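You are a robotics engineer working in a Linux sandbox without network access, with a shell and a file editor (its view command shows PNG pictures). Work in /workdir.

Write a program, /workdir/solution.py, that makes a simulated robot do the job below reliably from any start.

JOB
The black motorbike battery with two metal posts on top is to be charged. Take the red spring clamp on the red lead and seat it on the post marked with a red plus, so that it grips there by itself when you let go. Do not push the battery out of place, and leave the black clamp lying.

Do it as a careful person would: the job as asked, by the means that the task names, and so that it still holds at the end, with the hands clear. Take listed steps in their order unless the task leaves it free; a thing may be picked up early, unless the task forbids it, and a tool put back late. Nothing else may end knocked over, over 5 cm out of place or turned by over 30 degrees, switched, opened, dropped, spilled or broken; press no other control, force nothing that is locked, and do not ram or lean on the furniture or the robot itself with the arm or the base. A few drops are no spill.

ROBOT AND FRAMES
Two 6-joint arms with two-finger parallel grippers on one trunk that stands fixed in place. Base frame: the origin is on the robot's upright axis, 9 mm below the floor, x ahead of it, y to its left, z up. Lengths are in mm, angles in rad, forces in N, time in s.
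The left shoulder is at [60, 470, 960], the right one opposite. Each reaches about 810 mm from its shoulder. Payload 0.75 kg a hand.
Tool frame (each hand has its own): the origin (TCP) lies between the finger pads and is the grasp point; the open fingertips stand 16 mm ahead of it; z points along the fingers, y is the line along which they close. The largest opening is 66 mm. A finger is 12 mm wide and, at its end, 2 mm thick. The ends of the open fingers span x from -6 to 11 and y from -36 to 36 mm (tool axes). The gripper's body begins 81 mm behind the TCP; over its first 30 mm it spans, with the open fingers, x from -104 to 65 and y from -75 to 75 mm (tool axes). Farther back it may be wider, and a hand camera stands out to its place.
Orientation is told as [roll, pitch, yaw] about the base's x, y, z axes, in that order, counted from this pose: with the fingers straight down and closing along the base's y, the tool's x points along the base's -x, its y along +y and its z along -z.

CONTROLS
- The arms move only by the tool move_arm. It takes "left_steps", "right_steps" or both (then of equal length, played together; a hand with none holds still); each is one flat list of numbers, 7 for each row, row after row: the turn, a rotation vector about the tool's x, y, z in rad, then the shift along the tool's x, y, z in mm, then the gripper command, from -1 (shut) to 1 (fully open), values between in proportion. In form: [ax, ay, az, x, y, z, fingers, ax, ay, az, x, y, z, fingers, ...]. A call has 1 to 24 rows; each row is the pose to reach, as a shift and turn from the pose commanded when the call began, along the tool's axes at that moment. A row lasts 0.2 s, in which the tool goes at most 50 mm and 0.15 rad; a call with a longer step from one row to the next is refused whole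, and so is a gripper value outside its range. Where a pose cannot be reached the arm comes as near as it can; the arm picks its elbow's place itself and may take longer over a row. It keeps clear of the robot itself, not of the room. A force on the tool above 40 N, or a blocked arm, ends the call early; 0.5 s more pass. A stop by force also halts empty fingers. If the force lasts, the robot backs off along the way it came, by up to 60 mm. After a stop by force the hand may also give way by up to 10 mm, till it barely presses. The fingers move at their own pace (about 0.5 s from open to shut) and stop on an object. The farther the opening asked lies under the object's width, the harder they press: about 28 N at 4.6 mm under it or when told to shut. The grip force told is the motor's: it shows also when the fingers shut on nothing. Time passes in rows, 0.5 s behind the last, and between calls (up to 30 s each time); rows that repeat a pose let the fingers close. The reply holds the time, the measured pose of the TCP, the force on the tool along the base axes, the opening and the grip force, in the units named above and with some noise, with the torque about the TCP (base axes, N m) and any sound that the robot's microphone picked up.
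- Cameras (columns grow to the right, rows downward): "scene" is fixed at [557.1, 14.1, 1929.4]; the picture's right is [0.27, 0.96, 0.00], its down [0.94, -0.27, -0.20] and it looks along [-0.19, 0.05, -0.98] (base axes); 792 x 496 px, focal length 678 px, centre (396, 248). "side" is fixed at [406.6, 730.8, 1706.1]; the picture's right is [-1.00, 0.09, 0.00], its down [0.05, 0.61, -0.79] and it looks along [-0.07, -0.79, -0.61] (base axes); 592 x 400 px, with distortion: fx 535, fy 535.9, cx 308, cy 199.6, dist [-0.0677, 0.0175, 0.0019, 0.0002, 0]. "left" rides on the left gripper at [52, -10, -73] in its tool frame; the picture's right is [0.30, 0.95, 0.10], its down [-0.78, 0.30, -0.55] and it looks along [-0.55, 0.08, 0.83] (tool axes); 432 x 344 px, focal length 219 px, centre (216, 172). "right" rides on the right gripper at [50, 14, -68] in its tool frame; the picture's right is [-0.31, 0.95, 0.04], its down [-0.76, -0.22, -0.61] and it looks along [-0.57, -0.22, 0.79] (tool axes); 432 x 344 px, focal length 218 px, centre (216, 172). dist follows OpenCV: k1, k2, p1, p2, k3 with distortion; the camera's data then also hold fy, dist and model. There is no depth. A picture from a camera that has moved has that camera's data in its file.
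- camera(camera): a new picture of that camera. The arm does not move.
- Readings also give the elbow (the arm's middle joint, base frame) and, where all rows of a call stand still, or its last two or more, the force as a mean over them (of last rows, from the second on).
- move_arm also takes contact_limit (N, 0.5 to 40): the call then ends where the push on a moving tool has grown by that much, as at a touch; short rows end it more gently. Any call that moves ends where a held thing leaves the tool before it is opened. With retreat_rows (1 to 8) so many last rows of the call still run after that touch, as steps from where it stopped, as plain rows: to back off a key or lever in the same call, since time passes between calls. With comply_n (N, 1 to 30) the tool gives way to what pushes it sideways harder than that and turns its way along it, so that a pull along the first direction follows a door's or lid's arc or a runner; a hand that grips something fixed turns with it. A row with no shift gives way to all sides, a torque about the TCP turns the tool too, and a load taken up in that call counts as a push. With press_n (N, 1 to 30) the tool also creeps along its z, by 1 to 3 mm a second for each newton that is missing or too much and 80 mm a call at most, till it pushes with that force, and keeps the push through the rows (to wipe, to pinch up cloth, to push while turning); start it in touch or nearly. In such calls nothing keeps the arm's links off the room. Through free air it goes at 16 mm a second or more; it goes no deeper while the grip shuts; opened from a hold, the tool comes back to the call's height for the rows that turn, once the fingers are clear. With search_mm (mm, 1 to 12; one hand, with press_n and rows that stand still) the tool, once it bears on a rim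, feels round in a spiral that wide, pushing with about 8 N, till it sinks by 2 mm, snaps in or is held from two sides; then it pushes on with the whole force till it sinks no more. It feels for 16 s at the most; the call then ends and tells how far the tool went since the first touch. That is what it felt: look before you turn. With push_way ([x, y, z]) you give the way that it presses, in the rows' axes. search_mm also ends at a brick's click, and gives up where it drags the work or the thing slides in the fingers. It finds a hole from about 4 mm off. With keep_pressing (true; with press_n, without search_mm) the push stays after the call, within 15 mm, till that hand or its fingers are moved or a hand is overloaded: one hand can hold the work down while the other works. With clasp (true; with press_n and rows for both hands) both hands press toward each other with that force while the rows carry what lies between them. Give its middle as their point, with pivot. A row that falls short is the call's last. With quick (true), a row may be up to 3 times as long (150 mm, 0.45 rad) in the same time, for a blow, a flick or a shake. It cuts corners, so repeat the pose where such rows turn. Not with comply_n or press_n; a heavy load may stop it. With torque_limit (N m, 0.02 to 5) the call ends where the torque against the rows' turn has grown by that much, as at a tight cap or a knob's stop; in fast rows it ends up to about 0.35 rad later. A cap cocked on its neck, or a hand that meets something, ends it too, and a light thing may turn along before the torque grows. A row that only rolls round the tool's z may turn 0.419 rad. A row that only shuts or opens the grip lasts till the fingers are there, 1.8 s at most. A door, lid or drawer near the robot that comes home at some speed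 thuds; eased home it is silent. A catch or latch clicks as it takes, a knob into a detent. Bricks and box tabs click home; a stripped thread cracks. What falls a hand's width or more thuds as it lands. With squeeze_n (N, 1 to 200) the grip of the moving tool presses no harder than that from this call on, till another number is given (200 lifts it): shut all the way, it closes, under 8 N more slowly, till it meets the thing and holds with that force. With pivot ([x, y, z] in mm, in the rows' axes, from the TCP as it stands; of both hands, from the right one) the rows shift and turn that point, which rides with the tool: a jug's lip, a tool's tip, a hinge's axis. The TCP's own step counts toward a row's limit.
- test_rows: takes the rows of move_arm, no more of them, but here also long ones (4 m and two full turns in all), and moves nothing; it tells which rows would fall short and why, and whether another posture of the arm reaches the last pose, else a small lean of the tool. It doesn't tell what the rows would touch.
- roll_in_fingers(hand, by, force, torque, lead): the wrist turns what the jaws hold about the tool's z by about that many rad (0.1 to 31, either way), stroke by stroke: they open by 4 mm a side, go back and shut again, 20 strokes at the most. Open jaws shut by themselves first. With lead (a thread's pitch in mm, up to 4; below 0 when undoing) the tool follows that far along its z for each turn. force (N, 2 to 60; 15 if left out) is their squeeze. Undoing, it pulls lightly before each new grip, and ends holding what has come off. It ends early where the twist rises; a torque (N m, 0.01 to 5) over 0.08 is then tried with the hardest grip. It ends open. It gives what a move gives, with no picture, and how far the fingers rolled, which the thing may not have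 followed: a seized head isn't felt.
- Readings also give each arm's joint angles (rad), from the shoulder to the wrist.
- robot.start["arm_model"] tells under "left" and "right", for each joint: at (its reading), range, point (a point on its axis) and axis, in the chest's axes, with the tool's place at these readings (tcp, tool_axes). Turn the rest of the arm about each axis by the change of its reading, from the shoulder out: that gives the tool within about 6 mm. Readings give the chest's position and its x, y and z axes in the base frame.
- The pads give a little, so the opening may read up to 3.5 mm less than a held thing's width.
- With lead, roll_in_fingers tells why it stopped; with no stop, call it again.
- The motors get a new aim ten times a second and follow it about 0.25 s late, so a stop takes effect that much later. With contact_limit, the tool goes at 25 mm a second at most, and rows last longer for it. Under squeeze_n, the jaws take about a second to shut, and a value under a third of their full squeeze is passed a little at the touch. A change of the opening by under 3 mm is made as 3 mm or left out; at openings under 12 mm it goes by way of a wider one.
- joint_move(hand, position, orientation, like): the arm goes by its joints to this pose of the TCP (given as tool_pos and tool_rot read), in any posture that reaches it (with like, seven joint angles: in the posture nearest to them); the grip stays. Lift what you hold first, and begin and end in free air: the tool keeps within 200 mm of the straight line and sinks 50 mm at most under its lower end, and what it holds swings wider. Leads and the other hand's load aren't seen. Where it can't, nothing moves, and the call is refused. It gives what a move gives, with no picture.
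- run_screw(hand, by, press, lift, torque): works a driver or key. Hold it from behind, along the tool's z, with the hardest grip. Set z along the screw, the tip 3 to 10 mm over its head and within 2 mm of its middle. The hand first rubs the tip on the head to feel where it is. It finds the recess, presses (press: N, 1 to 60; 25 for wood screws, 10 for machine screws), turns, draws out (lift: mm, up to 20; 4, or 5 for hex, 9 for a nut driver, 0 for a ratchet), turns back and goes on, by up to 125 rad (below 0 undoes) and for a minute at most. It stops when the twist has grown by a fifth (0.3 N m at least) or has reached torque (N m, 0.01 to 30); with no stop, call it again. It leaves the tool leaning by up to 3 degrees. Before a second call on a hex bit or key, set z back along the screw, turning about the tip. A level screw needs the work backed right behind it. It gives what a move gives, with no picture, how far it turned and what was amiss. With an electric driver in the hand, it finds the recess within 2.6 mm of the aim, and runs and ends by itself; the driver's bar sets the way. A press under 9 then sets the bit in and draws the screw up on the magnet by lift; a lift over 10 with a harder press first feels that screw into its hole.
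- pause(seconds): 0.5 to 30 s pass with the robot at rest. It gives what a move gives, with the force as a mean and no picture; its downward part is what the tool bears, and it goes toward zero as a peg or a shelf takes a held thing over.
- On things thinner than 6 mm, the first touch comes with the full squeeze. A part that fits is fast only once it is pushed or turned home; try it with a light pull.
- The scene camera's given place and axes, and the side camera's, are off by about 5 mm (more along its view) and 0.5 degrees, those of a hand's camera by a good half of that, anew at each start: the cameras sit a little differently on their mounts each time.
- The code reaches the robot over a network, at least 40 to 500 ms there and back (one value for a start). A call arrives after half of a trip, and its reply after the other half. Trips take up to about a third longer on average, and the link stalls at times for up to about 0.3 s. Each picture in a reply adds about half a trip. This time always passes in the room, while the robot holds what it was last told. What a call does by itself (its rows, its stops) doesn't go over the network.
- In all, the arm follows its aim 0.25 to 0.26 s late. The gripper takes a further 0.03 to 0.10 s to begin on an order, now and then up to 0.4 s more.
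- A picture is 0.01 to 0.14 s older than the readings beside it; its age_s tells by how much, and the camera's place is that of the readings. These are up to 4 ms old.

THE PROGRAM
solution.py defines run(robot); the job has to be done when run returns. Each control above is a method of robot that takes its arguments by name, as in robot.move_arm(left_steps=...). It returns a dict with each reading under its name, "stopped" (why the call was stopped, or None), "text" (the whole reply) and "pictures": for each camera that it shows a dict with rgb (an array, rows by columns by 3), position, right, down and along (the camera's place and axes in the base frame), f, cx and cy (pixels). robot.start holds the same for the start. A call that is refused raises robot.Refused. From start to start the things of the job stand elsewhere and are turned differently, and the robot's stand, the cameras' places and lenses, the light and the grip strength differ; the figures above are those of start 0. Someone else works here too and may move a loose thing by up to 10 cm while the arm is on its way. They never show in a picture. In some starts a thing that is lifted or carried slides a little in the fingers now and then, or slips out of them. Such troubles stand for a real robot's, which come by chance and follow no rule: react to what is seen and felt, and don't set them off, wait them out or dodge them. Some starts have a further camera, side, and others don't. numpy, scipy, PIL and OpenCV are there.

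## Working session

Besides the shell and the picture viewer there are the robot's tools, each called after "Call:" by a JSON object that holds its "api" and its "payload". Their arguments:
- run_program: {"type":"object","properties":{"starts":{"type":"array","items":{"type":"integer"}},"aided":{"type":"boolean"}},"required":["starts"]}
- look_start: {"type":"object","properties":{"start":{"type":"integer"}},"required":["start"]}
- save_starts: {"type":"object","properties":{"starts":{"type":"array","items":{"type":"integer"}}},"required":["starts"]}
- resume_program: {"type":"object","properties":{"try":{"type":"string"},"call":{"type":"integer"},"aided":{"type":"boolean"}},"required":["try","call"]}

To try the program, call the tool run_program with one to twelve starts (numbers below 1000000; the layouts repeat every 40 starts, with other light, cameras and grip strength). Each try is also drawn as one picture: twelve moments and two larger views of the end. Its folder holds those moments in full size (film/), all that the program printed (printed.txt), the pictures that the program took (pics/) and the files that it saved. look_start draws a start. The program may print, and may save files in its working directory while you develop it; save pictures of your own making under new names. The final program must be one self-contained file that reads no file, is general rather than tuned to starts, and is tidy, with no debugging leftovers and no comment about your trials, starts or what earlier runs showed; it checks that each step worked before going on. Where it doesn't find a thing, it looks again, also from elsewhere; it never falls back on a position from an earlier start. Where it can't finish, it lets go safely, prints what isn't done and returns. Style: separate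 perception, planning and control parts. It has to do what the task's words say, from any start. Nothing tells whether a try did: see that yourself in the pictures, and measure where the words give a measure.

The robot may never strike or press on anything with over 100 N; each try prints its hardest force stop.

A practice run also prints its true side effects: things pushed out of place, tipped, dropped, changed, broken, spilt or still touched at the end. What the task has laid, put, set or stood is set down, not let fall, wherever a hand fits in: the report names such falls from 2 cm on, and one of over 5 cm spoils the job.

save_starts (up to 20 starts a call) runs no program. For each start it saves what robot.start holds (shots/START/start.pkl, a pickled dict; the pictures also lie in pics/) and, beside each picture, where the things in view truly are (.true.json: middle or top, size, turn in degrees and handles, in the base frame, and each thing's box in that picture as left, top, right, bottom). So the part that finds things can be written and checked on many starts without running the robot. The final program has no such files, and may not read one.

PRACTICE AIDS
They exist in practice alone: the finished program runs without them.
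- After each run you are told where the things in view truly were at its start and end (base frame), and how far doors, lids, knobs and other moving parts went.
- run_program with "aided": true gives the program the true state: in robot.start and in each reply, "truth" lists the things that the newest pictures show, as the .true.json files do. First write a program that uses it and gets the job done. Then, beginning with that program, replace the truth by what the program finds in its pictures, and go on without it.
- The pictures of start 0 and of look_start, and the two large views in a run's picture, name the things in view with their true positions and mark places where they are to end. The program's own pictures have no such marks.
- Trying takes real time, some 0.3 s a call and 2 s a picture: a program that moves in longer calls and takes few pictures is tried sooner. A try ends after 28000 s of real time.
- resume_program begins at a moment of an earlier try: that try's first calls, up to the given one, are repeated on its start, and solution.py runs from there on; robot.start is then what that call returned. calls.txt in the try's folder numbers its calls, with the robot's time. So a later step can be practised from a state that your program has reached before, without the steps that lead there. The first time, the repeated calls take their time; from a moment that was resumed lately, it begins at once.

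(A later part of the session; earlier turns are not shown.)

```bash
cd /workdir && wc -l src/*.py && awk 'length>100{print FILENAME": "FNR": "$0}' src/*.py && cat build.sh && cat dev/ed.py
```

```text
  124 src/10_geometry.py
   89 src/20_shapes.py
  227 src/30_fit.py
  124 src/35_find.py
  275 src/50_plan.py
  114 src/70_control.py
  333 src/90_job.py
 1286 total
src/20_shapes.py: 23:     stepping out of it, how much any other change counts, and its colour if that is a telling one."""
src/20_shapes.py: 48:     face = Solid(box((0.02, JAW_WIDTH - 4, JAW_LENGTH - 4), (JAW_THICKNESS / 2 + 0.05, 0, JAW_LENGTH / 2)), FACE)
src/30_fit.py: 108:         self.motion = np.stack([(view.project(moved(nudged(where, step), points)) - self.pixels) / 1e-4
src/30_fit.py: 113:         """A part's edge points that stand out from the other parts, and their normals in the view."""
src/30_fit.py: 163:                     inside, outside = sample(view.tint(finish.colour), self.pixels + [-step, 2 * step])
src/35_find.py: 43:         sight = np.append(moved(inverse(where), view.pose[:3, 3]), 0 * X) * (0.01 + 1.3 * view.slant)
src/50_plan.py: 23:         for axis, angle, link in zip(self.AXES, joints, (0, self.upper, self.fore, 0, 0, self.palm)):
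src/50_plan.py: 191:     """A pose, with the fingers pitched down by about this much, that shows the lid past the clamp."""
src/50_plan.py: 226:             cost += (80 - x + z) / 200 + swing**2 + crowding(shifted(giving, -20 * Z), FULL_OPENING, obstacles)
src/50_plan.py: 259:     spots = [(np.hypot(y, z) / 150 + abs(swing), clamp @ pose(turn(X * swing), half + (0, y, z)) @ pose(place=-half))
src/50_plan.py: 263:     spots = [(cost + min(2, crowding(spot @ BEST_GRASP.pose, 50.0, standing_above(spot, battery))), spot)
#!/bin/sh
cd /workdir
cat src/[0-9]*.py > solution.py
for f in "$@"; do cat dev/$f.py >> solution.py; done
python -m py_compile solution.py
def sub(f,a,b):
    f='/workdir/src/'+[x for x in __import__('os').listdir('/workdir/src') if x.startswith(str(f))][0]
    s=open(f).read();assert s.count(a)==1,(f,a,s.count(a));open(f,'w').write(s.replace(a,b))
def block(f,a,b,new):
    f='/workdir/src/'+[x for x in __import__('os').listdir('/workdir/src') if x.startswith(str(f))][0]
    s=open(f).read();i=s.index(a);j=s.index(b,i+1) if b else len(s);open(f,'w').write(s[:i]+new+s[j:])
```

```bash
cd /workdir && cat src/90_job.py
```

```text
# ==================================================================================================
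# The job
# ==================================================================================================


@dataclass
class Hold:
    """The clamp in a hand, with its pose in that hand's tool frame."""
    arm: Arm
    grasp: Grasp
    pose: np.ndarray

    @property
    def lost(self):
        return self.arm.opening < JAW_THICKNESS - 2

    def follow(self, view, slide):
        """Take in a view from the holding hand; tells whether it showed the clamp."""
        found = find_held(view, self.pose, slide, 0.015 if self.grasp.on_jaw else 0.1)
        if found:
            self.pose = inverse(view.tool) @ found.pose
        return found is not None

    def look(self, slide=1.5):
        """Take a view from the holding hand, and make sure that the hold is still sound."""
        if self.lost:
            raise Setback('the clamp slipped out of the fingers')
        view = self.arm.camera.look()
        if not self.follow(view, slide):
            raise Unfit('the clamp is not to be seen between the fingers')
        pads_from_end = moved(inverse(self.pose), PAD)[2]
        if abs(tilt_of(self.pose) - self.grasp.tilt) > 0.45 or pads_from_end < 2:
            raise Unfit('the clamp has shifted too far between the fingers')
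        view.blockers += placed(CLAMP, view.tool @ self.pose)
        return view


class Job:
    ATTEMPTS = 12
    AIM_OFFSETS = [0 * X, 2.5 * X, -2.5 * X, 2.5 * Y, -2.5 * Y]
    HARDEST_PUSH = 35.0

    def __init__(self, robot):
        self.robot = robot
        self.arms = [Arm(robot, side) for side in ('left', 'right')]
        self.battery = self.clamp = self.first_place = self.hold = self.seated = None
        self.yaws_tried = []

    # ---- Getting about ----

    def other(self, arm):
        return self.arms[arm is self.arms[0]]

    def free_arms(self):
        return [self.other(self.hold.arm)] if self.hold else self.arms

    def obstacles(self, arm):
        found = [Solid(moved(self.other(arm).tool, hand_points(FULL_OPENING)))]
        if self.battery is not None:
            bench = box((4000, 4000, 1000), self.battery[:3, 3] - Z * (BATTERY_HEIGHT + 500))
            found += [Solid(bench), *placed(BATTERY, self.battery)]
        if self.seated is not None:
            found += placed(CLAMP, self.seated)
        return found

    def travel(self, arm, tool):
        points = hand_points(FULL_OPENING)
        if arm not in self.free_arms():
            points = np.vstack([points, *[moved(self.hold.pose, part.corners) for part in CLAMP]])
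        start = arm.kinematics.joints(arm.command)
        arm.glide(*route(arm.kinematics, start, arm.posture(tool), points, self.obstacles(arm)))

    def park(self, arm, waist=0.0):
        if apart(arm.tool, arm.kinematics.aloft(waist))[0] > 80:
            self.travel(arm, arm.kinematics.aloft(waist))

    # ---- Looking ----

    def fixed_views(self):
        return (take_view(self.robot, camera) for camera in ('scene', 'side')
                if camera in self.robot.start['pictures'])

    def all_views(self):
        """Views from the fixed cameras and the free hands, the arms in one place after another."""
        for inward in (0, 0.8, -0.6):
            for arm in self.free_arms():
                self.park(arm, -inward if arm.side == 'left' else inward)
            yield from self.fixed_views()
            yield from (arm.camera.look() for arm in self.free_arms())

    def locate_battery(self, views):
        ahead = pose(place=np.add(self.robot.start['chest position'], (450, 0, 40)))
        expected, radius = (ahead, 850) if self.battery is None else (self.battery, 300)
        for view in views:
            if found := find(view, BATTERY, np.eye(3), expected, radius):
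                self.battery = levelled(found.pose)
                return True
        return False

    def locate_clamp(self, views):
        """Look for the red clamp on the bench around the battery, and on its lid."""
        for view in views:
            for level, radius in ((-BATTERY_HEIGHT, 600), (0, 150)):
                expected = self.battery @ pose(LYING, Z * (level + JAW_THICKNESS / 2))
                if found := find(view, CLAMP, LYING, expected, radius):
                    self.clamp = levelled(found.pose, LYING)
                    return True
        return False

    def stands_on_post(self):
        guess = Estimate(self.seated, spread(3, 0.06))
        return any(best_fit(view, CLAMP, [guess.loosened(0, 0.005, view.pose)], FAIR)
                   for view in self.fixed_views())

    def survey(self):
        if not self.locate_battery(self.all_views()):
            raise Setback('the battery is not to be seen')
        if not self.locate_clamp(self.all_views()):
            raise Setback('the red clamp is not to be seen')
        if self.first_place is None:
            self.first_place = self.clamp

    # ---- Taking hold and letting go ----

    def approach(self, arm, grasp, clamp):
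        """Bring the open hand before the clamp's expected pose and find the clamp from there."""
        self.travel(arm, arm.kinematics.drawn_in(clamp @ shifted(grasp.pose, 150 * X)))
        view = arm.camera.look()
        found = find(view, CLAMP, LYING, clamp, 180)
        if not found:
            raise Setback('the clamp is not where it was')
        return Track(CLAMP, found, view.tool)

    @staticmethod
    def take_hold(arm, grasp, track):
        """Close in on the clamp step by step, looking after each, and shut the fingers on it."""
        arm.set_opening(grasp.opening)
        for short, tolerance in ((70, 20), (25, 2.5), (0, 3), (0, 2), (0, 2)):
            target = track.pose @ shifted(grasp.pose, short * X)
            arm.settle(arm.kinematics.drawn_in(target) if short > 50 else target, tolerance)
            if not track.update(arm.camera.look()):
                raise Setback('lost sight of the clamp')
            miss = moved(inverse(track.pose) @ track.tool, FINGERTIP) - moved(grasp.pose, FINGERTIP)
            if np.all(np.abs(miss) < (2, 4, 1.5)):
                break
        arm.set_opening(0)
        return Hold(arm, grasp, inverse(track.tool) @ track.pose)

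    def lift(self):
        """Lift the clamp a little, so that it squares up between the pads, and then clear."""
        arm, start = self.hold.arm, self.hold.arm.command
        off_the_bench = arm.posture(shifted(start, 25 * Z))
        arm.glide(off_the_bench, pace=10)
        if not self.hold.grasp.fits(arm.opening):
            self.hold = None
            arm.glide(arm.posture(start), pace=10)
            raise Setback('the fingers did not close on the clamp as meant')
        self.hold.look(2.5)
        arm.glide(raised(off_the_bench, 145 / norm(start[:3, 3] - arm.kinematics.shoulder)))

    @staticmethod
    def let_go(arm, opening=FULL_OPENING):
        arm.set_opening(opening)
        back = shifted(arm.tool, -70 * arm.tool[:3, 2] + 20 * Z)
        arm.glide(arm.posture(arm.kinematics.drawn_in(back, 0.3)), pace=10)

    # ---- Steps ----

    def pick_up(self):
        """Take up the clamp, planning anew if it or the battery has moved in the meantime."""
        self.survey()
        for _ in range(3):
            plan = plan_pick_up(self.arms, self.clamp, self.battery)
            if plan is None:
                raise Setback('neither hand can reach the clamp')
            arm, grasp = plan
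            self.park(self.other(arm))
            track, battery = self.approach(arm, grasp, self.clamp), self.battery
            self.locate_battery(self.fixed_views())
            if np.any(apart(self.clamp, track.pose) > (45, 0.3)):
                self.clamp = levelled(track.pose, LYING)
            elif np.all(apart(self.battery, battery) < (15, 0.15)):
                self.hold = self.take_hold(arm, grasp, track)
                self.lift()
                return
        raise Setback('the things keep changing place')

    def hand_over(self):
        """Hold the clamp upright by its handles for the other hand to take it by the jaw."""
        given, taker = self.hold, self.other(self.hold.arm)
        given.look(4)
        _, where = plan_handover(given.arm.kinematics, taker.kinematics, given.pose,
                                 self.first_place, self.battery)
        _, yaw = plan_seat(taker.kinematics, inverse(BEST_GRASP.pose), self.battery)
        if where is None or yaw is None:
            raise Unfit('the clamp cannot be handed over')
        self.travel(given.arm, where @ HALF_TURN @ inverse(given.pose))
        where = given.look(4).tool @ given.pose @ HALF_TURN
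        taken = self.take_hold(taker, BEST_GRASP, self.approach(taker, BEST_GRASP, where))
        if not BEST_GRASP.fits(taker.opening):
            raise Setback('the other hand did not get hold of the jaw')
        self.hold = taken
        self.let_go(given.arm)

    def find_post(self, yaw):
        """Bring the lid into the holding hand's view and start following it."""
        arm = self.hold.arm
        for pitch in (0.8, 0.6, 1.0):
            self.travel(arm, plan_view(arm.kinematics, arm.camera, self.hold.pose, self.battery,
                                       yaw, pitch))
            view = self.hold.look(2.5)
            if found := find(view, BATTERY, np.eye(3), self.battery, 180):
                if np.any(apart(found.pose, self.battery) > (50, 0.3)):
                    self.battery = levelled(found.pose)
                    break
                return Track(BATTERY, found, view.tool)
        raise Setback('the battery is not where it was')

    def line_up(self, track, yaw, from_afar):
        """Hover over the post, looking down on it steeply at first and with the clamp upright at
        last. Returns the tool's pose, as the readings have it, with the jaw on the post's top."""
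        hold, arm, unseen = self.hold, self.hold.arm, 0
        flattest = min(0.3, tilt_of(hold.pose) + 0.1)
        hovers = [(0.62, 45), (0.55, 10)] if from_afar else []
        hovers += [(pitch, 2) for pitch in np.arange(0.38, flattest, -0.17)] + [(-np.inf, 0)] * 3
        for pitch, stand_off in hovers:
            hover = plan_hover(arm.camera, hold.pose, on_post(track.pose, yaw), pitch, stand_off)
            arm.settle(arm.kinematics.drawn_in(hover, 0.5 if stand_off else 0.2), 4 + stand_off / 3)
            unseen = 0 if track.update(hold.look()) else unseen + 1
            if unseen > 1:
                raise Setback('lost sight of the post')
            miss = inverse(on_post(track.pose, yaw)) @ track.tool @ hold.pose
            if not stand_off and norm(miss[:2, 3]) < 4 and angle_between(miss[:3, 2], Z) < 0.05:
                break
        return shifted(track.tool, -on_post(self.battery, yaw)[:3, :3] @ miss[:3, 3])

    def push_on(self, contact):
        """Push down harder and harder, unless the jaw sinks past the post; tells whether the
        clamp snapped on."""
        arm, force = self.hold.arm, 0.0
        arm.heard = ''
        arm.settle(shifted(contact, 5 * Z), 1.0)
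        while 'snap' not in arm.heard and max(force, norm(arm.force)) < self.HARDEST_PUSH - 1:
            force += np.clip(0.7 * (self.HARDEST_PUSH - norm(arm.force)), 1, 6)
            arm.press(contact, -force * Z)
            if (contact - arm.tool)[2, 3] > 9:
                break
        arm.press(contact, 0 * Z)
        return 'snap' in arm.heard

    def seat(self):
        hold = self.hold
        self.park(self.other(hold.arm))
        hold.look(2.5)
        _, yaw = plan_seat(hold.arm.kinematics, hold.pose, self.battery, self.yaws_tried)
        if yaw is None:
            raise Unfit('the post cannot be reached with this hold')
        self.yaws_tried.append(yaw)
        track, seat = self.find_post(yaw), on_post(self.battery, yaw)
        for count, offset in enumerate(self.AIM_OFFSETS):
            contact = self.line_up(track, yaw, from_afar=count == 0)
            if self.push_on(shifted(contact, seat[:3, :3] @ offset)):
                self.seated = seat
                return
        raise Unfit('the clamp did not snap on')

    def release(self):
        """Let go, take the hand away, and see that the clamp stays on the post."""
        arm = self.hold.arm
        track = Track(CLAMP, Estimate(arm.tool @ self.hold.pose, spread(3, 0.08)), arm.tool)
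        self.hold = None
        self.let_go(arm)
        seen = track.update(arm.camera.look())
        self.park(arm)
        if not (seen or self.stands_on_post()):
            self.seated = None
            raise Setback('the clamp did not stay on the post')

    def put_down(self):
        """Lay the clamp down. If its lead has dragged it round, draw out some slack first."""
        hold, arm = self.hold, self.hold.arm
        if tilt_of(hold.pose) < hold.grasp.tilt - 0.2:
            high = self.first_place @ shifted(Grasp(True, -0.35).pose, 300 * X)
            self.travel(arm, arm.kinematics.drawn_in(high))
        hold.follow(arm.camera.look(), 2.5)
        way = plan_put_down(arm.kinematics, hold.pose, self.first_place, self.battery)
        if way is None:
            raise Setback('there is no place to lay the clamp')
        self.travel(arm, arm.kinematics.drawn_in(shifted(way[0], 90 * Z)))
        arm.touch_down(way)
        self.hold = None
        self.let_go(arm, hold.grasp.opening)

    def recover(self, setback):
        """Get to where an attempt can begin: a sound hold or none, and the free fingers open."""
        if self.hold and self.hold.lost:
            self.hold = None
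        for arm in self.free_arms():
            if arm.fingers < 1:
                self.let_go(arm, max(arm.opening, BEST_GRASP.opening))
                arm.set_opening(FULL_OPENING)
        if self.hold and isinstance(setback, Unfit):
            self.put_down()

    def attempt(self):
        if not self.hold:
            self.pick_up()
        self.locate_battery(self.fixed_views())
        if not self.hold.grasp.on_jaw:
            self.hand_over()
        self.seat()
        self.release()

    def run(self):
        setback = None
        for _ in range(self.ATTEMPTS):
            try:
                self.recover(setback)
                self.attempt()
                print('The red clamp grips the plus post.')
                return
            except Setback as latest:
                setback = latest
                print(f'Setback: {setback}.')
        try:
            self.recover(Unfit())
        except Setback as latest:
            print(f'Setback: {latest}.')
        print('Not done: the red clamp is not seated on the plus post.')


def run(robot):
    Job(robot).run()
```

```bash
cd /workdir && cat src/10_geometry.py src/20_shapes.py src/30_fit.py
```

```text
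"""Seat the red charging clamp on the plus post of the motorbike battery.

The hand takes the lying clamp by its copper jaw, stands it upright over the post, lines the
two up in its own camera and pushes until the clamp snaps on.
Lengths are in mm, angles in rad, forces in N; a pose is a 4 x 4 matrix.
"""
import itertools
from dataclasses import dataclass
from functools import lru_cache

import cv2
import numpy as np
from scipy.spatial import ConvexHull
from scipy.spatial.transform import Rotation

# ==================================================================================================
# Geometry
# ==================================================================================================

X, Y, Z = np.eye(3)
FINGERS_DOWN = np.diag([-1.0, 1.0, -1.0])
HALF_TURN = np.diag([-1.0, -1.0, 1.0, 1.0])


def norm(vectors):
    return np.sqrt(np.einsum('...i,...i', vectors, vectors))


def unit(vectors):
    return vectors / np.maximum(norm(vectors), 1e-9)[..., None]


def turn(vector):
    return Rotation.from_rotvec(vector).as_matrix()


def turn_vector(matrix):
    return Rotation.from_matrix(matrix[:3, :3]).as_rotvec()


def angle_between(a, b):
    return np.arccos(np.clip(unit(a) @ unit(b), -1, 1))


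def heading(vector):
    return np.arctan2(vector[1], vector[0])


def pose(axes=np.eye(3), place=(0, 0, 0)):
    matrix = np.eye(4)
    matrix[:3, :3], matrix[:3, 3] = axes, place
    return matrix


def inverse(matrix):
    return pose(matrix[:3, :3].T, -matrix[:3, :3].T @ matrix[:3, 3])


def moved(matrix, points):
    return np.asarray(points, float) @ matrix[:3, :3].T + matrix[:3, 3]


def shifted(matrix, by):
    return pose(matrix[:3, :3], matrix[:3, 3] + by)


def apart(one, other):
    """The distance and the angle between two poses."""
    step = inverse(one) @ other
    return np.array([norm(step[:3, 3]), norm(turn_vector(step))])


def levelled(matrix, resting=np.eye(3)):
    """The pose at the same place and heading that rests as given on a level surface."""
    return pose(turn(Z * heading(matrix[:3, :3] @ resting[0])) @ resting, matrix[:3, 3])


def grid(*values):
    return np.array(list(itertools.product(*values)), float)


def box(size, middle=(0, 0, 0), axes=np.eye(3)):
    return moved(pose(axes, middle), grid(*[(-s / 2, s / 2) for s in size]))


class Solid:
    """A convex part: the hull of some corners, grown by a rounding radius."""

    def __init__(self, corners, finish=None, rounding=0.0):
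        self.corners, self.finish, self.rounding = corners, finish, rounding
        hull = ConvexHull(corners)
        self.planes = hull.equations
        edges = [(face, other, *np.delete(hull.simplices[face], k))
                 for (face, k), other in np.ndenumerate(hull.neighbors)
                 if other > face and self.planes[face, :3] @ self.planes[other, :3] < 0.999]
        self.edge_faces, self.edge_ends = np.hsplit(np.array(edges), 2)

    def placed(self, where):
        return Solid(moved(where, self.corners), self.finish, self.rounding)

    def heights(self, points):
        return points @ self.planes[:, :3].T + self.planes[:, 3]

    def distance(self, points):
        """A lower bound on each point's distance from the part, negative inside it."""
        return self.heights(points).max(axis=-1) - self.rounding

    def visible_edges(self, eye):
        """The silhouette and, on a faceted part, the long creases that face the eye."""
        facing = (self.heights(eye) > 0)[self.edge_faces].sum(axis=1)
        edges = self.corners[self.edge_ends]
        creases = self.finish.faceted & (facing == 2) & (norm(edges[:, 1] - edges[:, 0]) > 10)
        return edges[(facing == 1) | creases]

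    def hides(self, eye, points):
        """Whether the part lies on the line of sight to each point."""
        near = self.heights(eye) - self.rounding
        rise = self.heights(points) - self.rounding - near
        crossing = -near / np.where(rise == 0, 1e-9, rise)
        enters = np.where(rise < 0, crossing, 0).max(axis=-1)
        leaves = np.where(rise >= 0, crossing, 1).min(axis=-1)
        return enters < np.minimum(leaves, 1 - 1e-4)


# ==================================================================================================
# Shapes
# ==================================================================================================

# Clamp frame: origin on the jaw's end face, z towards the handles, y across them, x up as it lies.
JAW_THICKNESS, JAW_WIDTH, JAW_LENGTH = 18.0, 22.0, 24.0
HANDLE_ENDS = np.array([0.0, 0.0, 84.0])
LYING = turn(Y * (np.pi / 2 + 0.07)) @ turn(Z * np.pi)

# Battery frame: origin in the middle of the lid, x towards the plus post, z up.
BATTERY_HEIGHT = 121.0
POST_TOP = np.array([53.8, 0.0, 15.0])

# Tool frame: origin between the pads, z along the fingers, y as they close, x to the camera's side.
FINGERTIP = np.array([3.3, 0.0, 16.2])
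PAD = np.array([3.0, 0.0, 7.0])
FULL_OPENING = 66.0


@dataclass(eq=False)
class Finish:
    """How a part looks: how much its outline counts, the usual change of red, green and blue on
    stepping out of it, how much any other change counts, and its colour if that is a telling one."""
    weight: float
    step_out: tuple = (0, 0, 0)
    any_change: float = 0.0
    colour: str = None
    faceted: bool = False


COPPER = Finish(1.0, any_change=0.6)
FACE = Finish(1.0, any_change=0.6)
HANDLE = Finish(1.0, (-1, 0.7, 0.3), colour='red')
CASE = Finish(0.7, (0.4, 0.4, 0.2), any_change=0.25)
POST = Finish(1.5, any_change=0.6, faceted=True)
PLUS = Finish(2.0, (-1, 0.2, 0.1), colour='red')
MINUS = Finish(2.0, (0.3, 0, -1), colour='blue')
FINGER = Finish(1.0, (0.6, 0.4, 0.2))


def bevelled_box(size, middle, finish, bevel, axes=np.eye(3)):
    sizes = np.subtract(size, 2 * bevel * (1 - np.eye(3)))
    return Solid(np.vstack([box(each, middle, axes) for each in sizes]), finish)


def clamp_shape():
    jaw = bevelled_box((JAW_THICKNESS, JAW_WIDTH, JAW_LENGTH), Z * JAW_LENGTH / 2, COPPER, 2.0)
    face = Solid(box((0.02, JAW_WIDTH - 4, JAW_LENGTH - 4), (JAW_THICKNESS / 2 + 0.05, 0, JAW_LENGTH / 2)), FACE)
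    handles = [bevelled_box((8.0, 16.0, 61.8), (0, 11.0 * side, 54.4), HANDLE, 2.0,
                            turn(-0.16 * side * X)) for side in (1, -1)]
    return [jaw, face, *handles]


def battery_shape():
    shape = [bevelled_box((151.4, 89, 17.5), (0, 0, -8.75), CASE, 1.5),
             bevelled_box((147.8, 85.5, 106), (0, 0, 53 - BATTERY_HEIGHT), CASE, 1.2)]
    profile = np.array([(7, 0, 0), (7, 0, POST_TOP[2] - 0.9), (6.1, 0, POST_TOP[2])])
    post = np.vstack([profile @ turn(Z * angle) for angle in np.arange(0.5, 8) * np.pi / 4])
    for side, mark in ((1, PLUS), (-1, MINUS)):
        shape.append(Solid(post + side * POST_TOP[0] * X, POST))
        shape.append(Solid(box((18.5, 18.5, 0.1), (side * POST_TOP[0] / 2, 0, 0.6)), mark))
    return shape


def finger_shape(opening, rounding=0.0):
    """The two wedge-shaped fingers."""
    tip = grid((-1.8, 8.4), (0, 0.4), [FINGERTIP[2]])
    root = tip + 75 * grid((-0.302, 0.229), (0.07, 0.36), [-1])
    corners = np.vstack([tip, root]) + Y * opening / 2
    return [Solid(corners * (1, side, 1), FINGER, rounding) for side in (1, -1)]


def tilt_of(held):
    """How far the fingers point towards the jaw of a clamp at this pose in the tool frame."""
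    return np.arctan2(-held[2, 2], -held[0, 2])


def pivoted(held, angle):
    """The held clamp's pose once it has pivoted between the pads to that much more tilt."""
    return pose(turn(-angle * Y), PAD) @ shifted(held, -PAD)


def placed(shape, where):
    return [part.placed(where) for part in shape]


CLAMP, BATTERY = clamp_shape(), battery_shape()


# ==================================================================================================
# Perception
# ==================================================================================================

FAIR, CONVINCING = 0.5, 0.6  # qualities of a fit


class View:
    """A picture with its camera's lens and pose, the angle by which that pose may be off, the
    parts known to stand in the way and, for a hand's camera, the tool's pose."""

    def __init__(self, picture):
        axes = np.array([picture['right'], picture['down'], picture['along']]).T
        self.pose = pose(turn(turn_vector(axes)), picture['position'])
        self.rgb = np.asarray(picture['rgb'], np.float32)
        self.size = np.array(self.rgb.shape[1::-1])
        self.focal = np.array([picture['f'], picture.get('fy', picture['f'])])
        self.centre = np.array([picture['cx'], picture['cy']]) - 0.5
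        self.distortion = picture.get('dist', np.zeros(5))
        self.slant, self.blockers, self.tool = 0.02, [], None

    def distort(self, flat):
        k1, k2, p1, p2, k3 = self.distortion
        x, y = np.moveaxis(np.clip(flat, -1.5, 1.5), -1, 0)
        r2 = x * x + y * y
        radial = r2 * (k1 + r2 * (k2 + r2 * k3))
        return flat + np.stack([x * radial + 2 * p1 * x * y + p2 * (r2 + 2 * x * x),
                                y * radial + 2 * p2 * x * y + p1 * (r2 + 2 * y * y)], axis=-1)

    def depth(self, points):
        return (points - self.pose[:3, 3]) @ self.pose[:3, 2]

    def project(self, points):
        local = moved(inverse(self.pose), points)
        flat = local[..., :2] / np.maximum(local[..., 2:], 1e-3)
        return self.distort(flat) * self.focal + self.centre

    def shows(self, points, margin=3):
        pixels = self.project(points)
        seen = np.all((pixels >= margin) & (pixels <= self.size - 1 - margin), axis=-1)
        seen &= self.depth(points) > 15
        for blocker in self.blockers:
            seen &= ~blocker.hides(self.pose[:3, 3], points)
        return seen

    def tint(self, colour):
        """How red or how blue each pixel is, from about 0 to 1."""
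        r, g, b = cv2.split(cv2.GaussianBlur(self.rgb, (0, 0), 0.7))
        if colour == 'red':
            return (r - np.maximum(g, b) - np.maximum(g - b, 0)) / (r + 25)
        return (b - np.maximum(r, 0.8 * g)) / (b + 25)


def sample(image, pixels):
    return cv2.remap(image, pixels.astype(np.float32), None, cv2.INTER_LINEAR,
                     borderMode=cv2.BORDER_REPLICATE)


@dataclass
class Estimate:
    """A pose, its covariance (shift, then turn, in the thing's axes) and how well a picture
    bore it out, from 0 to 1."""
    pose: np.ndarray
    covariance: np.ndarray
    quality: float = 0.0

    def placed(self, where):
        return Estimate(where @ self.pose, self.covariance, self.quality)

    def loosened(self, shift, angle, frame):
        """The estimate after an unknown small shift and turn of a frame that carries it."""
        local = inverse(self.pose) @ frame
        axes, lever = local[:3, :3], np.cross(np.eye(3), local[:3, 3])
        carry = np.block([[axes, lever @ axes], [0 * axes, axes]])
        return Estimate(self.pose, self.covariance + carry @ spread(shift, angle) @ carry.T)

    def regions(self):
        """Narrower estimates that together cover the likely places."""
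        steps = np.linalg.cholesky(self.covariance).T[:3]
        return [Estimate(nudged(self.pose, step), self.covariance / 5)
                for step in (np.zeros(6), *steps, *-steps)]


def spread(shift, angle):
    return np.diag(np.concatenate([np.ones(3) * shift, np.ones(3) * angle]) ** 2)


def nudged(where, step):
    return where @ pose(turn(step[3:]), step[:3])


class Outline:
    """Points along the edges that a view should show of a shape at a given pose."""

    def __init__(self, view, shape, where):
        pieces = [self.trace(view, part, shape, where) for part in shape]
        points, normals = (np.concatenate(column) for column in zip(*pieces))
        parts = np.repeat(shape, [len(piece[0]) for piece in pieces])
        places = moved(where, points)
        keep = view.shows(places)
        points, self.normals, parts = points[keep], normals[keep], parts[keep]
        self.pixels, self.tangents = view.project(places[keep]), self.normals[:, ::-1] * [1, -1]
        self.pixels_per_mm = view.focal[0] / view.depth(places[keep])
        self.finishes = np.array([part.finish for part in parts])
        self.weights = np.array([finish.weight for finish in self.finishes])
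        self.step_out = np.array([finish.step_out for finish in self.finishes], np.float32)
        self.any_change = np.array([finish.any_change for finish in self.finishes], np.float32)
        self.motion = np.stack([(view.project(moved(nudged(where, step), points)) - self.pixels) / 1e-4
                                for step in np.eye(6) * 1e-4], axis=-1)

    @staticmethod
    def trace(view, part, shape, where, spacing=3.0):
        """A part's edge points that stand out from the other parts, and their normals in the view."""
        eye = moved(inverse(where), view.pose[:3, 3])
        edges = part.visible_edges(eye)
        sights = unit(edges - eye)
        counts = (norm(sights[:, 1] - sights[:, 0]) * view.focal[0] / spacing + 0.3).astype(int)
        first, last = edges.repeat(counts, axis=0).swapaxes(0, 1)
        share = np.concatenate([np.zeros(0), *[(np.arange(n) + 0.8) / (n + 0.6) for n in counts]])
        share /= share + (1 - share) * norm(last - eye) / norm(first - eye)
        along = last - first
        points = first + along * share[:, None]
        inward = unit(part.corners.mean(axis=0) - points)
        here, ahead, inside = (view.project(moved(where, points + 0.01 * step))
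                               for step in (0, unit(along), inward))
        normals = unit((ahead - here)[:, ::-1] * [1, -1])
        normals *= np.where(np.sum(normals * (inside - here), axis=1) > 0, -1, 1)[:, None]
        lost = np.zeros(len(points), bool)
        for other in shape:
            if other is not part:
                beyond = 10 if other.finish is part.finish else 1
                lost |= other.hides(eye, eye + beyond * (points - eye))
        return points[~lost], normals[~lost]

    def contrast(self, change):
        """How strongly colour changes across the outline (..., point, rgb) look like its edge."""
        return np.maximum(np.einsum('...i,...i', change, self.step_out),
                          norm(change) * self.any_change)

    def measure(self, view, reach):
        """For each point, how far out the picture's edge lies (px), and whether there is one."""
        offsets = np.arange(-np.ceil(reach) - 1, np.ceil(reach) + 1.1, 0.5)
        across = self.pixels + offsets[:, None, None] * self.normals
        profile = sum(sample(view.rgb, across + k * self.tangents) for k in (-1, 0, 1)) / 3
        contrast, offsets = self.contrast(profile[2:] - profile[:-2]), offsets[2:-2]
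        before, middle, after = contrast[:-2], contrast[1:-1], contrast[2:]
        merit = np.sqrt(middle) * np.exp(-0.7 * (offsets[:, None] / reach) ** 2)
        merit *= (middle >= before) & (middle > after) & (middle > 4)
        best = merit.argmax(axis=0), np.arange(len(self.pixels))
        bend = np.maximum(2 * middle[best] - before[best] - after[best], 1e-6)
        fraction = np.clip((after[best] - before[best]) / (2 * bend), -0.5, 0.5)
        return offsets[best[0]] + 0.5 * fraction, merit[best] > 0

    def quality(self, view, agrees):
        """From 0 to 1: how far the finishes in view have their edges and their colours."""
        step = self.normals * np.clip(1.5 * self.pixels_per_mm, 1, 2)[:, None]
        edges, colours = [], []
        for finish in set(self.finishes):
            own = self.finishes == finish
            if own.sum() >= 6:
                edges.append(agrees[own].mean())
                if finish.colour:
                    inside, outside = sample(view.tint(finish.colour), self.pixels + [-step, 2 * step])
                    colours.append(np.mean(((inside > 0.1) & (outside < 0.6 * inside))[own]))
        if not edges:
            return 0.0
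        return (np.mean(edges) + min(colours or edges)) / 2


def search_pose(view, shape, guess, count=200):
    """The pose within a guess's spread whose outline lies best on the picture's edges, found by
    differential evolution on an ever sharper picture. Change along an edge counts as clutter."""
    random = np.random.default_rng(0)
    root = np.linalg.cholesky(guess.covariance)
    steps, leader = 1.3 * random.standard_normal((10 * count, 6)), np.zeros(6)
    for blur in (3, 2.2, 1.6, 1.2, 0.9):
        outline = Outline(view, shape, nudged(guess.pose, root @ leader))
        if len(outline.pixels) < 10:
            break
        soft = cv2.GaussianBlur(view.rgb, (0, 0), blur)

        def score(steps):
            pixels = outline.pixels + np.tensordot(steps - leader, outline.motion @ root, (1, 2))
            across, along = (sample(soft, pixels + blur * way) - sample(soft, pixels - blur * way)
                             for way in (outline.normals, outline.tangents))
            contrast = outline.contrast(across)
            merit = contrast / (contrast + 15 + 4 * norm(along)) @ outline.weights
            return merit - (0.3 + 0.005 * outline.weights.sum()) * norm(steps) ** 2

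        scores = score(steps)
        order = np.argsort(-scores)[:count]
        steps, scores = steps[order], scores[order]
        for _ in range(10):
            one, other = steps[random.integers(count, size=(2, count))]
            good = steps[random.choice(np.argsort(-scores)[:count // 6], count)]
            young = steps + random.uniform(0.4, 0.9, (count, 1)) * (good - steps + one - other)
            young_scores = score(young)
            better = young_scores > scores
            steps[better], scores[better] = young[better], young_scores[better]
        leader = steps[scores.argmax()].copy()
    return nudged(guess.pose, root @ leader)


def fit_pose(view, shape, guess, region=None):
    """Refine a guess by laying the shape's outline on the picture's edges. The search covers the
    guess's whole spread, or else the given region of it."""
    where = search_pose(view, shape, region or guess)
    prior = np.linalg.inv(guess.covariance)
    for reach in (3, 3, 2.5, 2, 2, 1.5, 1.5):
        outline = Outline(view, shape, where)
        if len(outline.pixels) < 10:
            return Estimate(guess.pose, guess.covariance)
        offsets, found = outline.measure(view, reach)
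        slopes = np.einsum('pi,pij->pj', outline.normals, outline.motion)
        change = inverse(guess.pose) @ where
        pull = prior @ np.concatenate([change[:3, 3], turn_vector(change)])
        step = np.zeros(6)
        for _ in range(4):
            misfit = (offsets - slopes @ step) / (0.3 * reach)
            weights = found * outline.weights / (1 + misfit ** 2)
            information = prior + (slopes.T * weights) @ slopes
            step = np.linalg.solve(information, slopes.T @ (weights * offsets) - pull)
        where = nudged(where, step)
    agrees = found & (np.abs(offsets - slopes @ step) < 1.0)
    return Estimate(where, np.linalg.inv(information), outline.quality(view, agrees))
```

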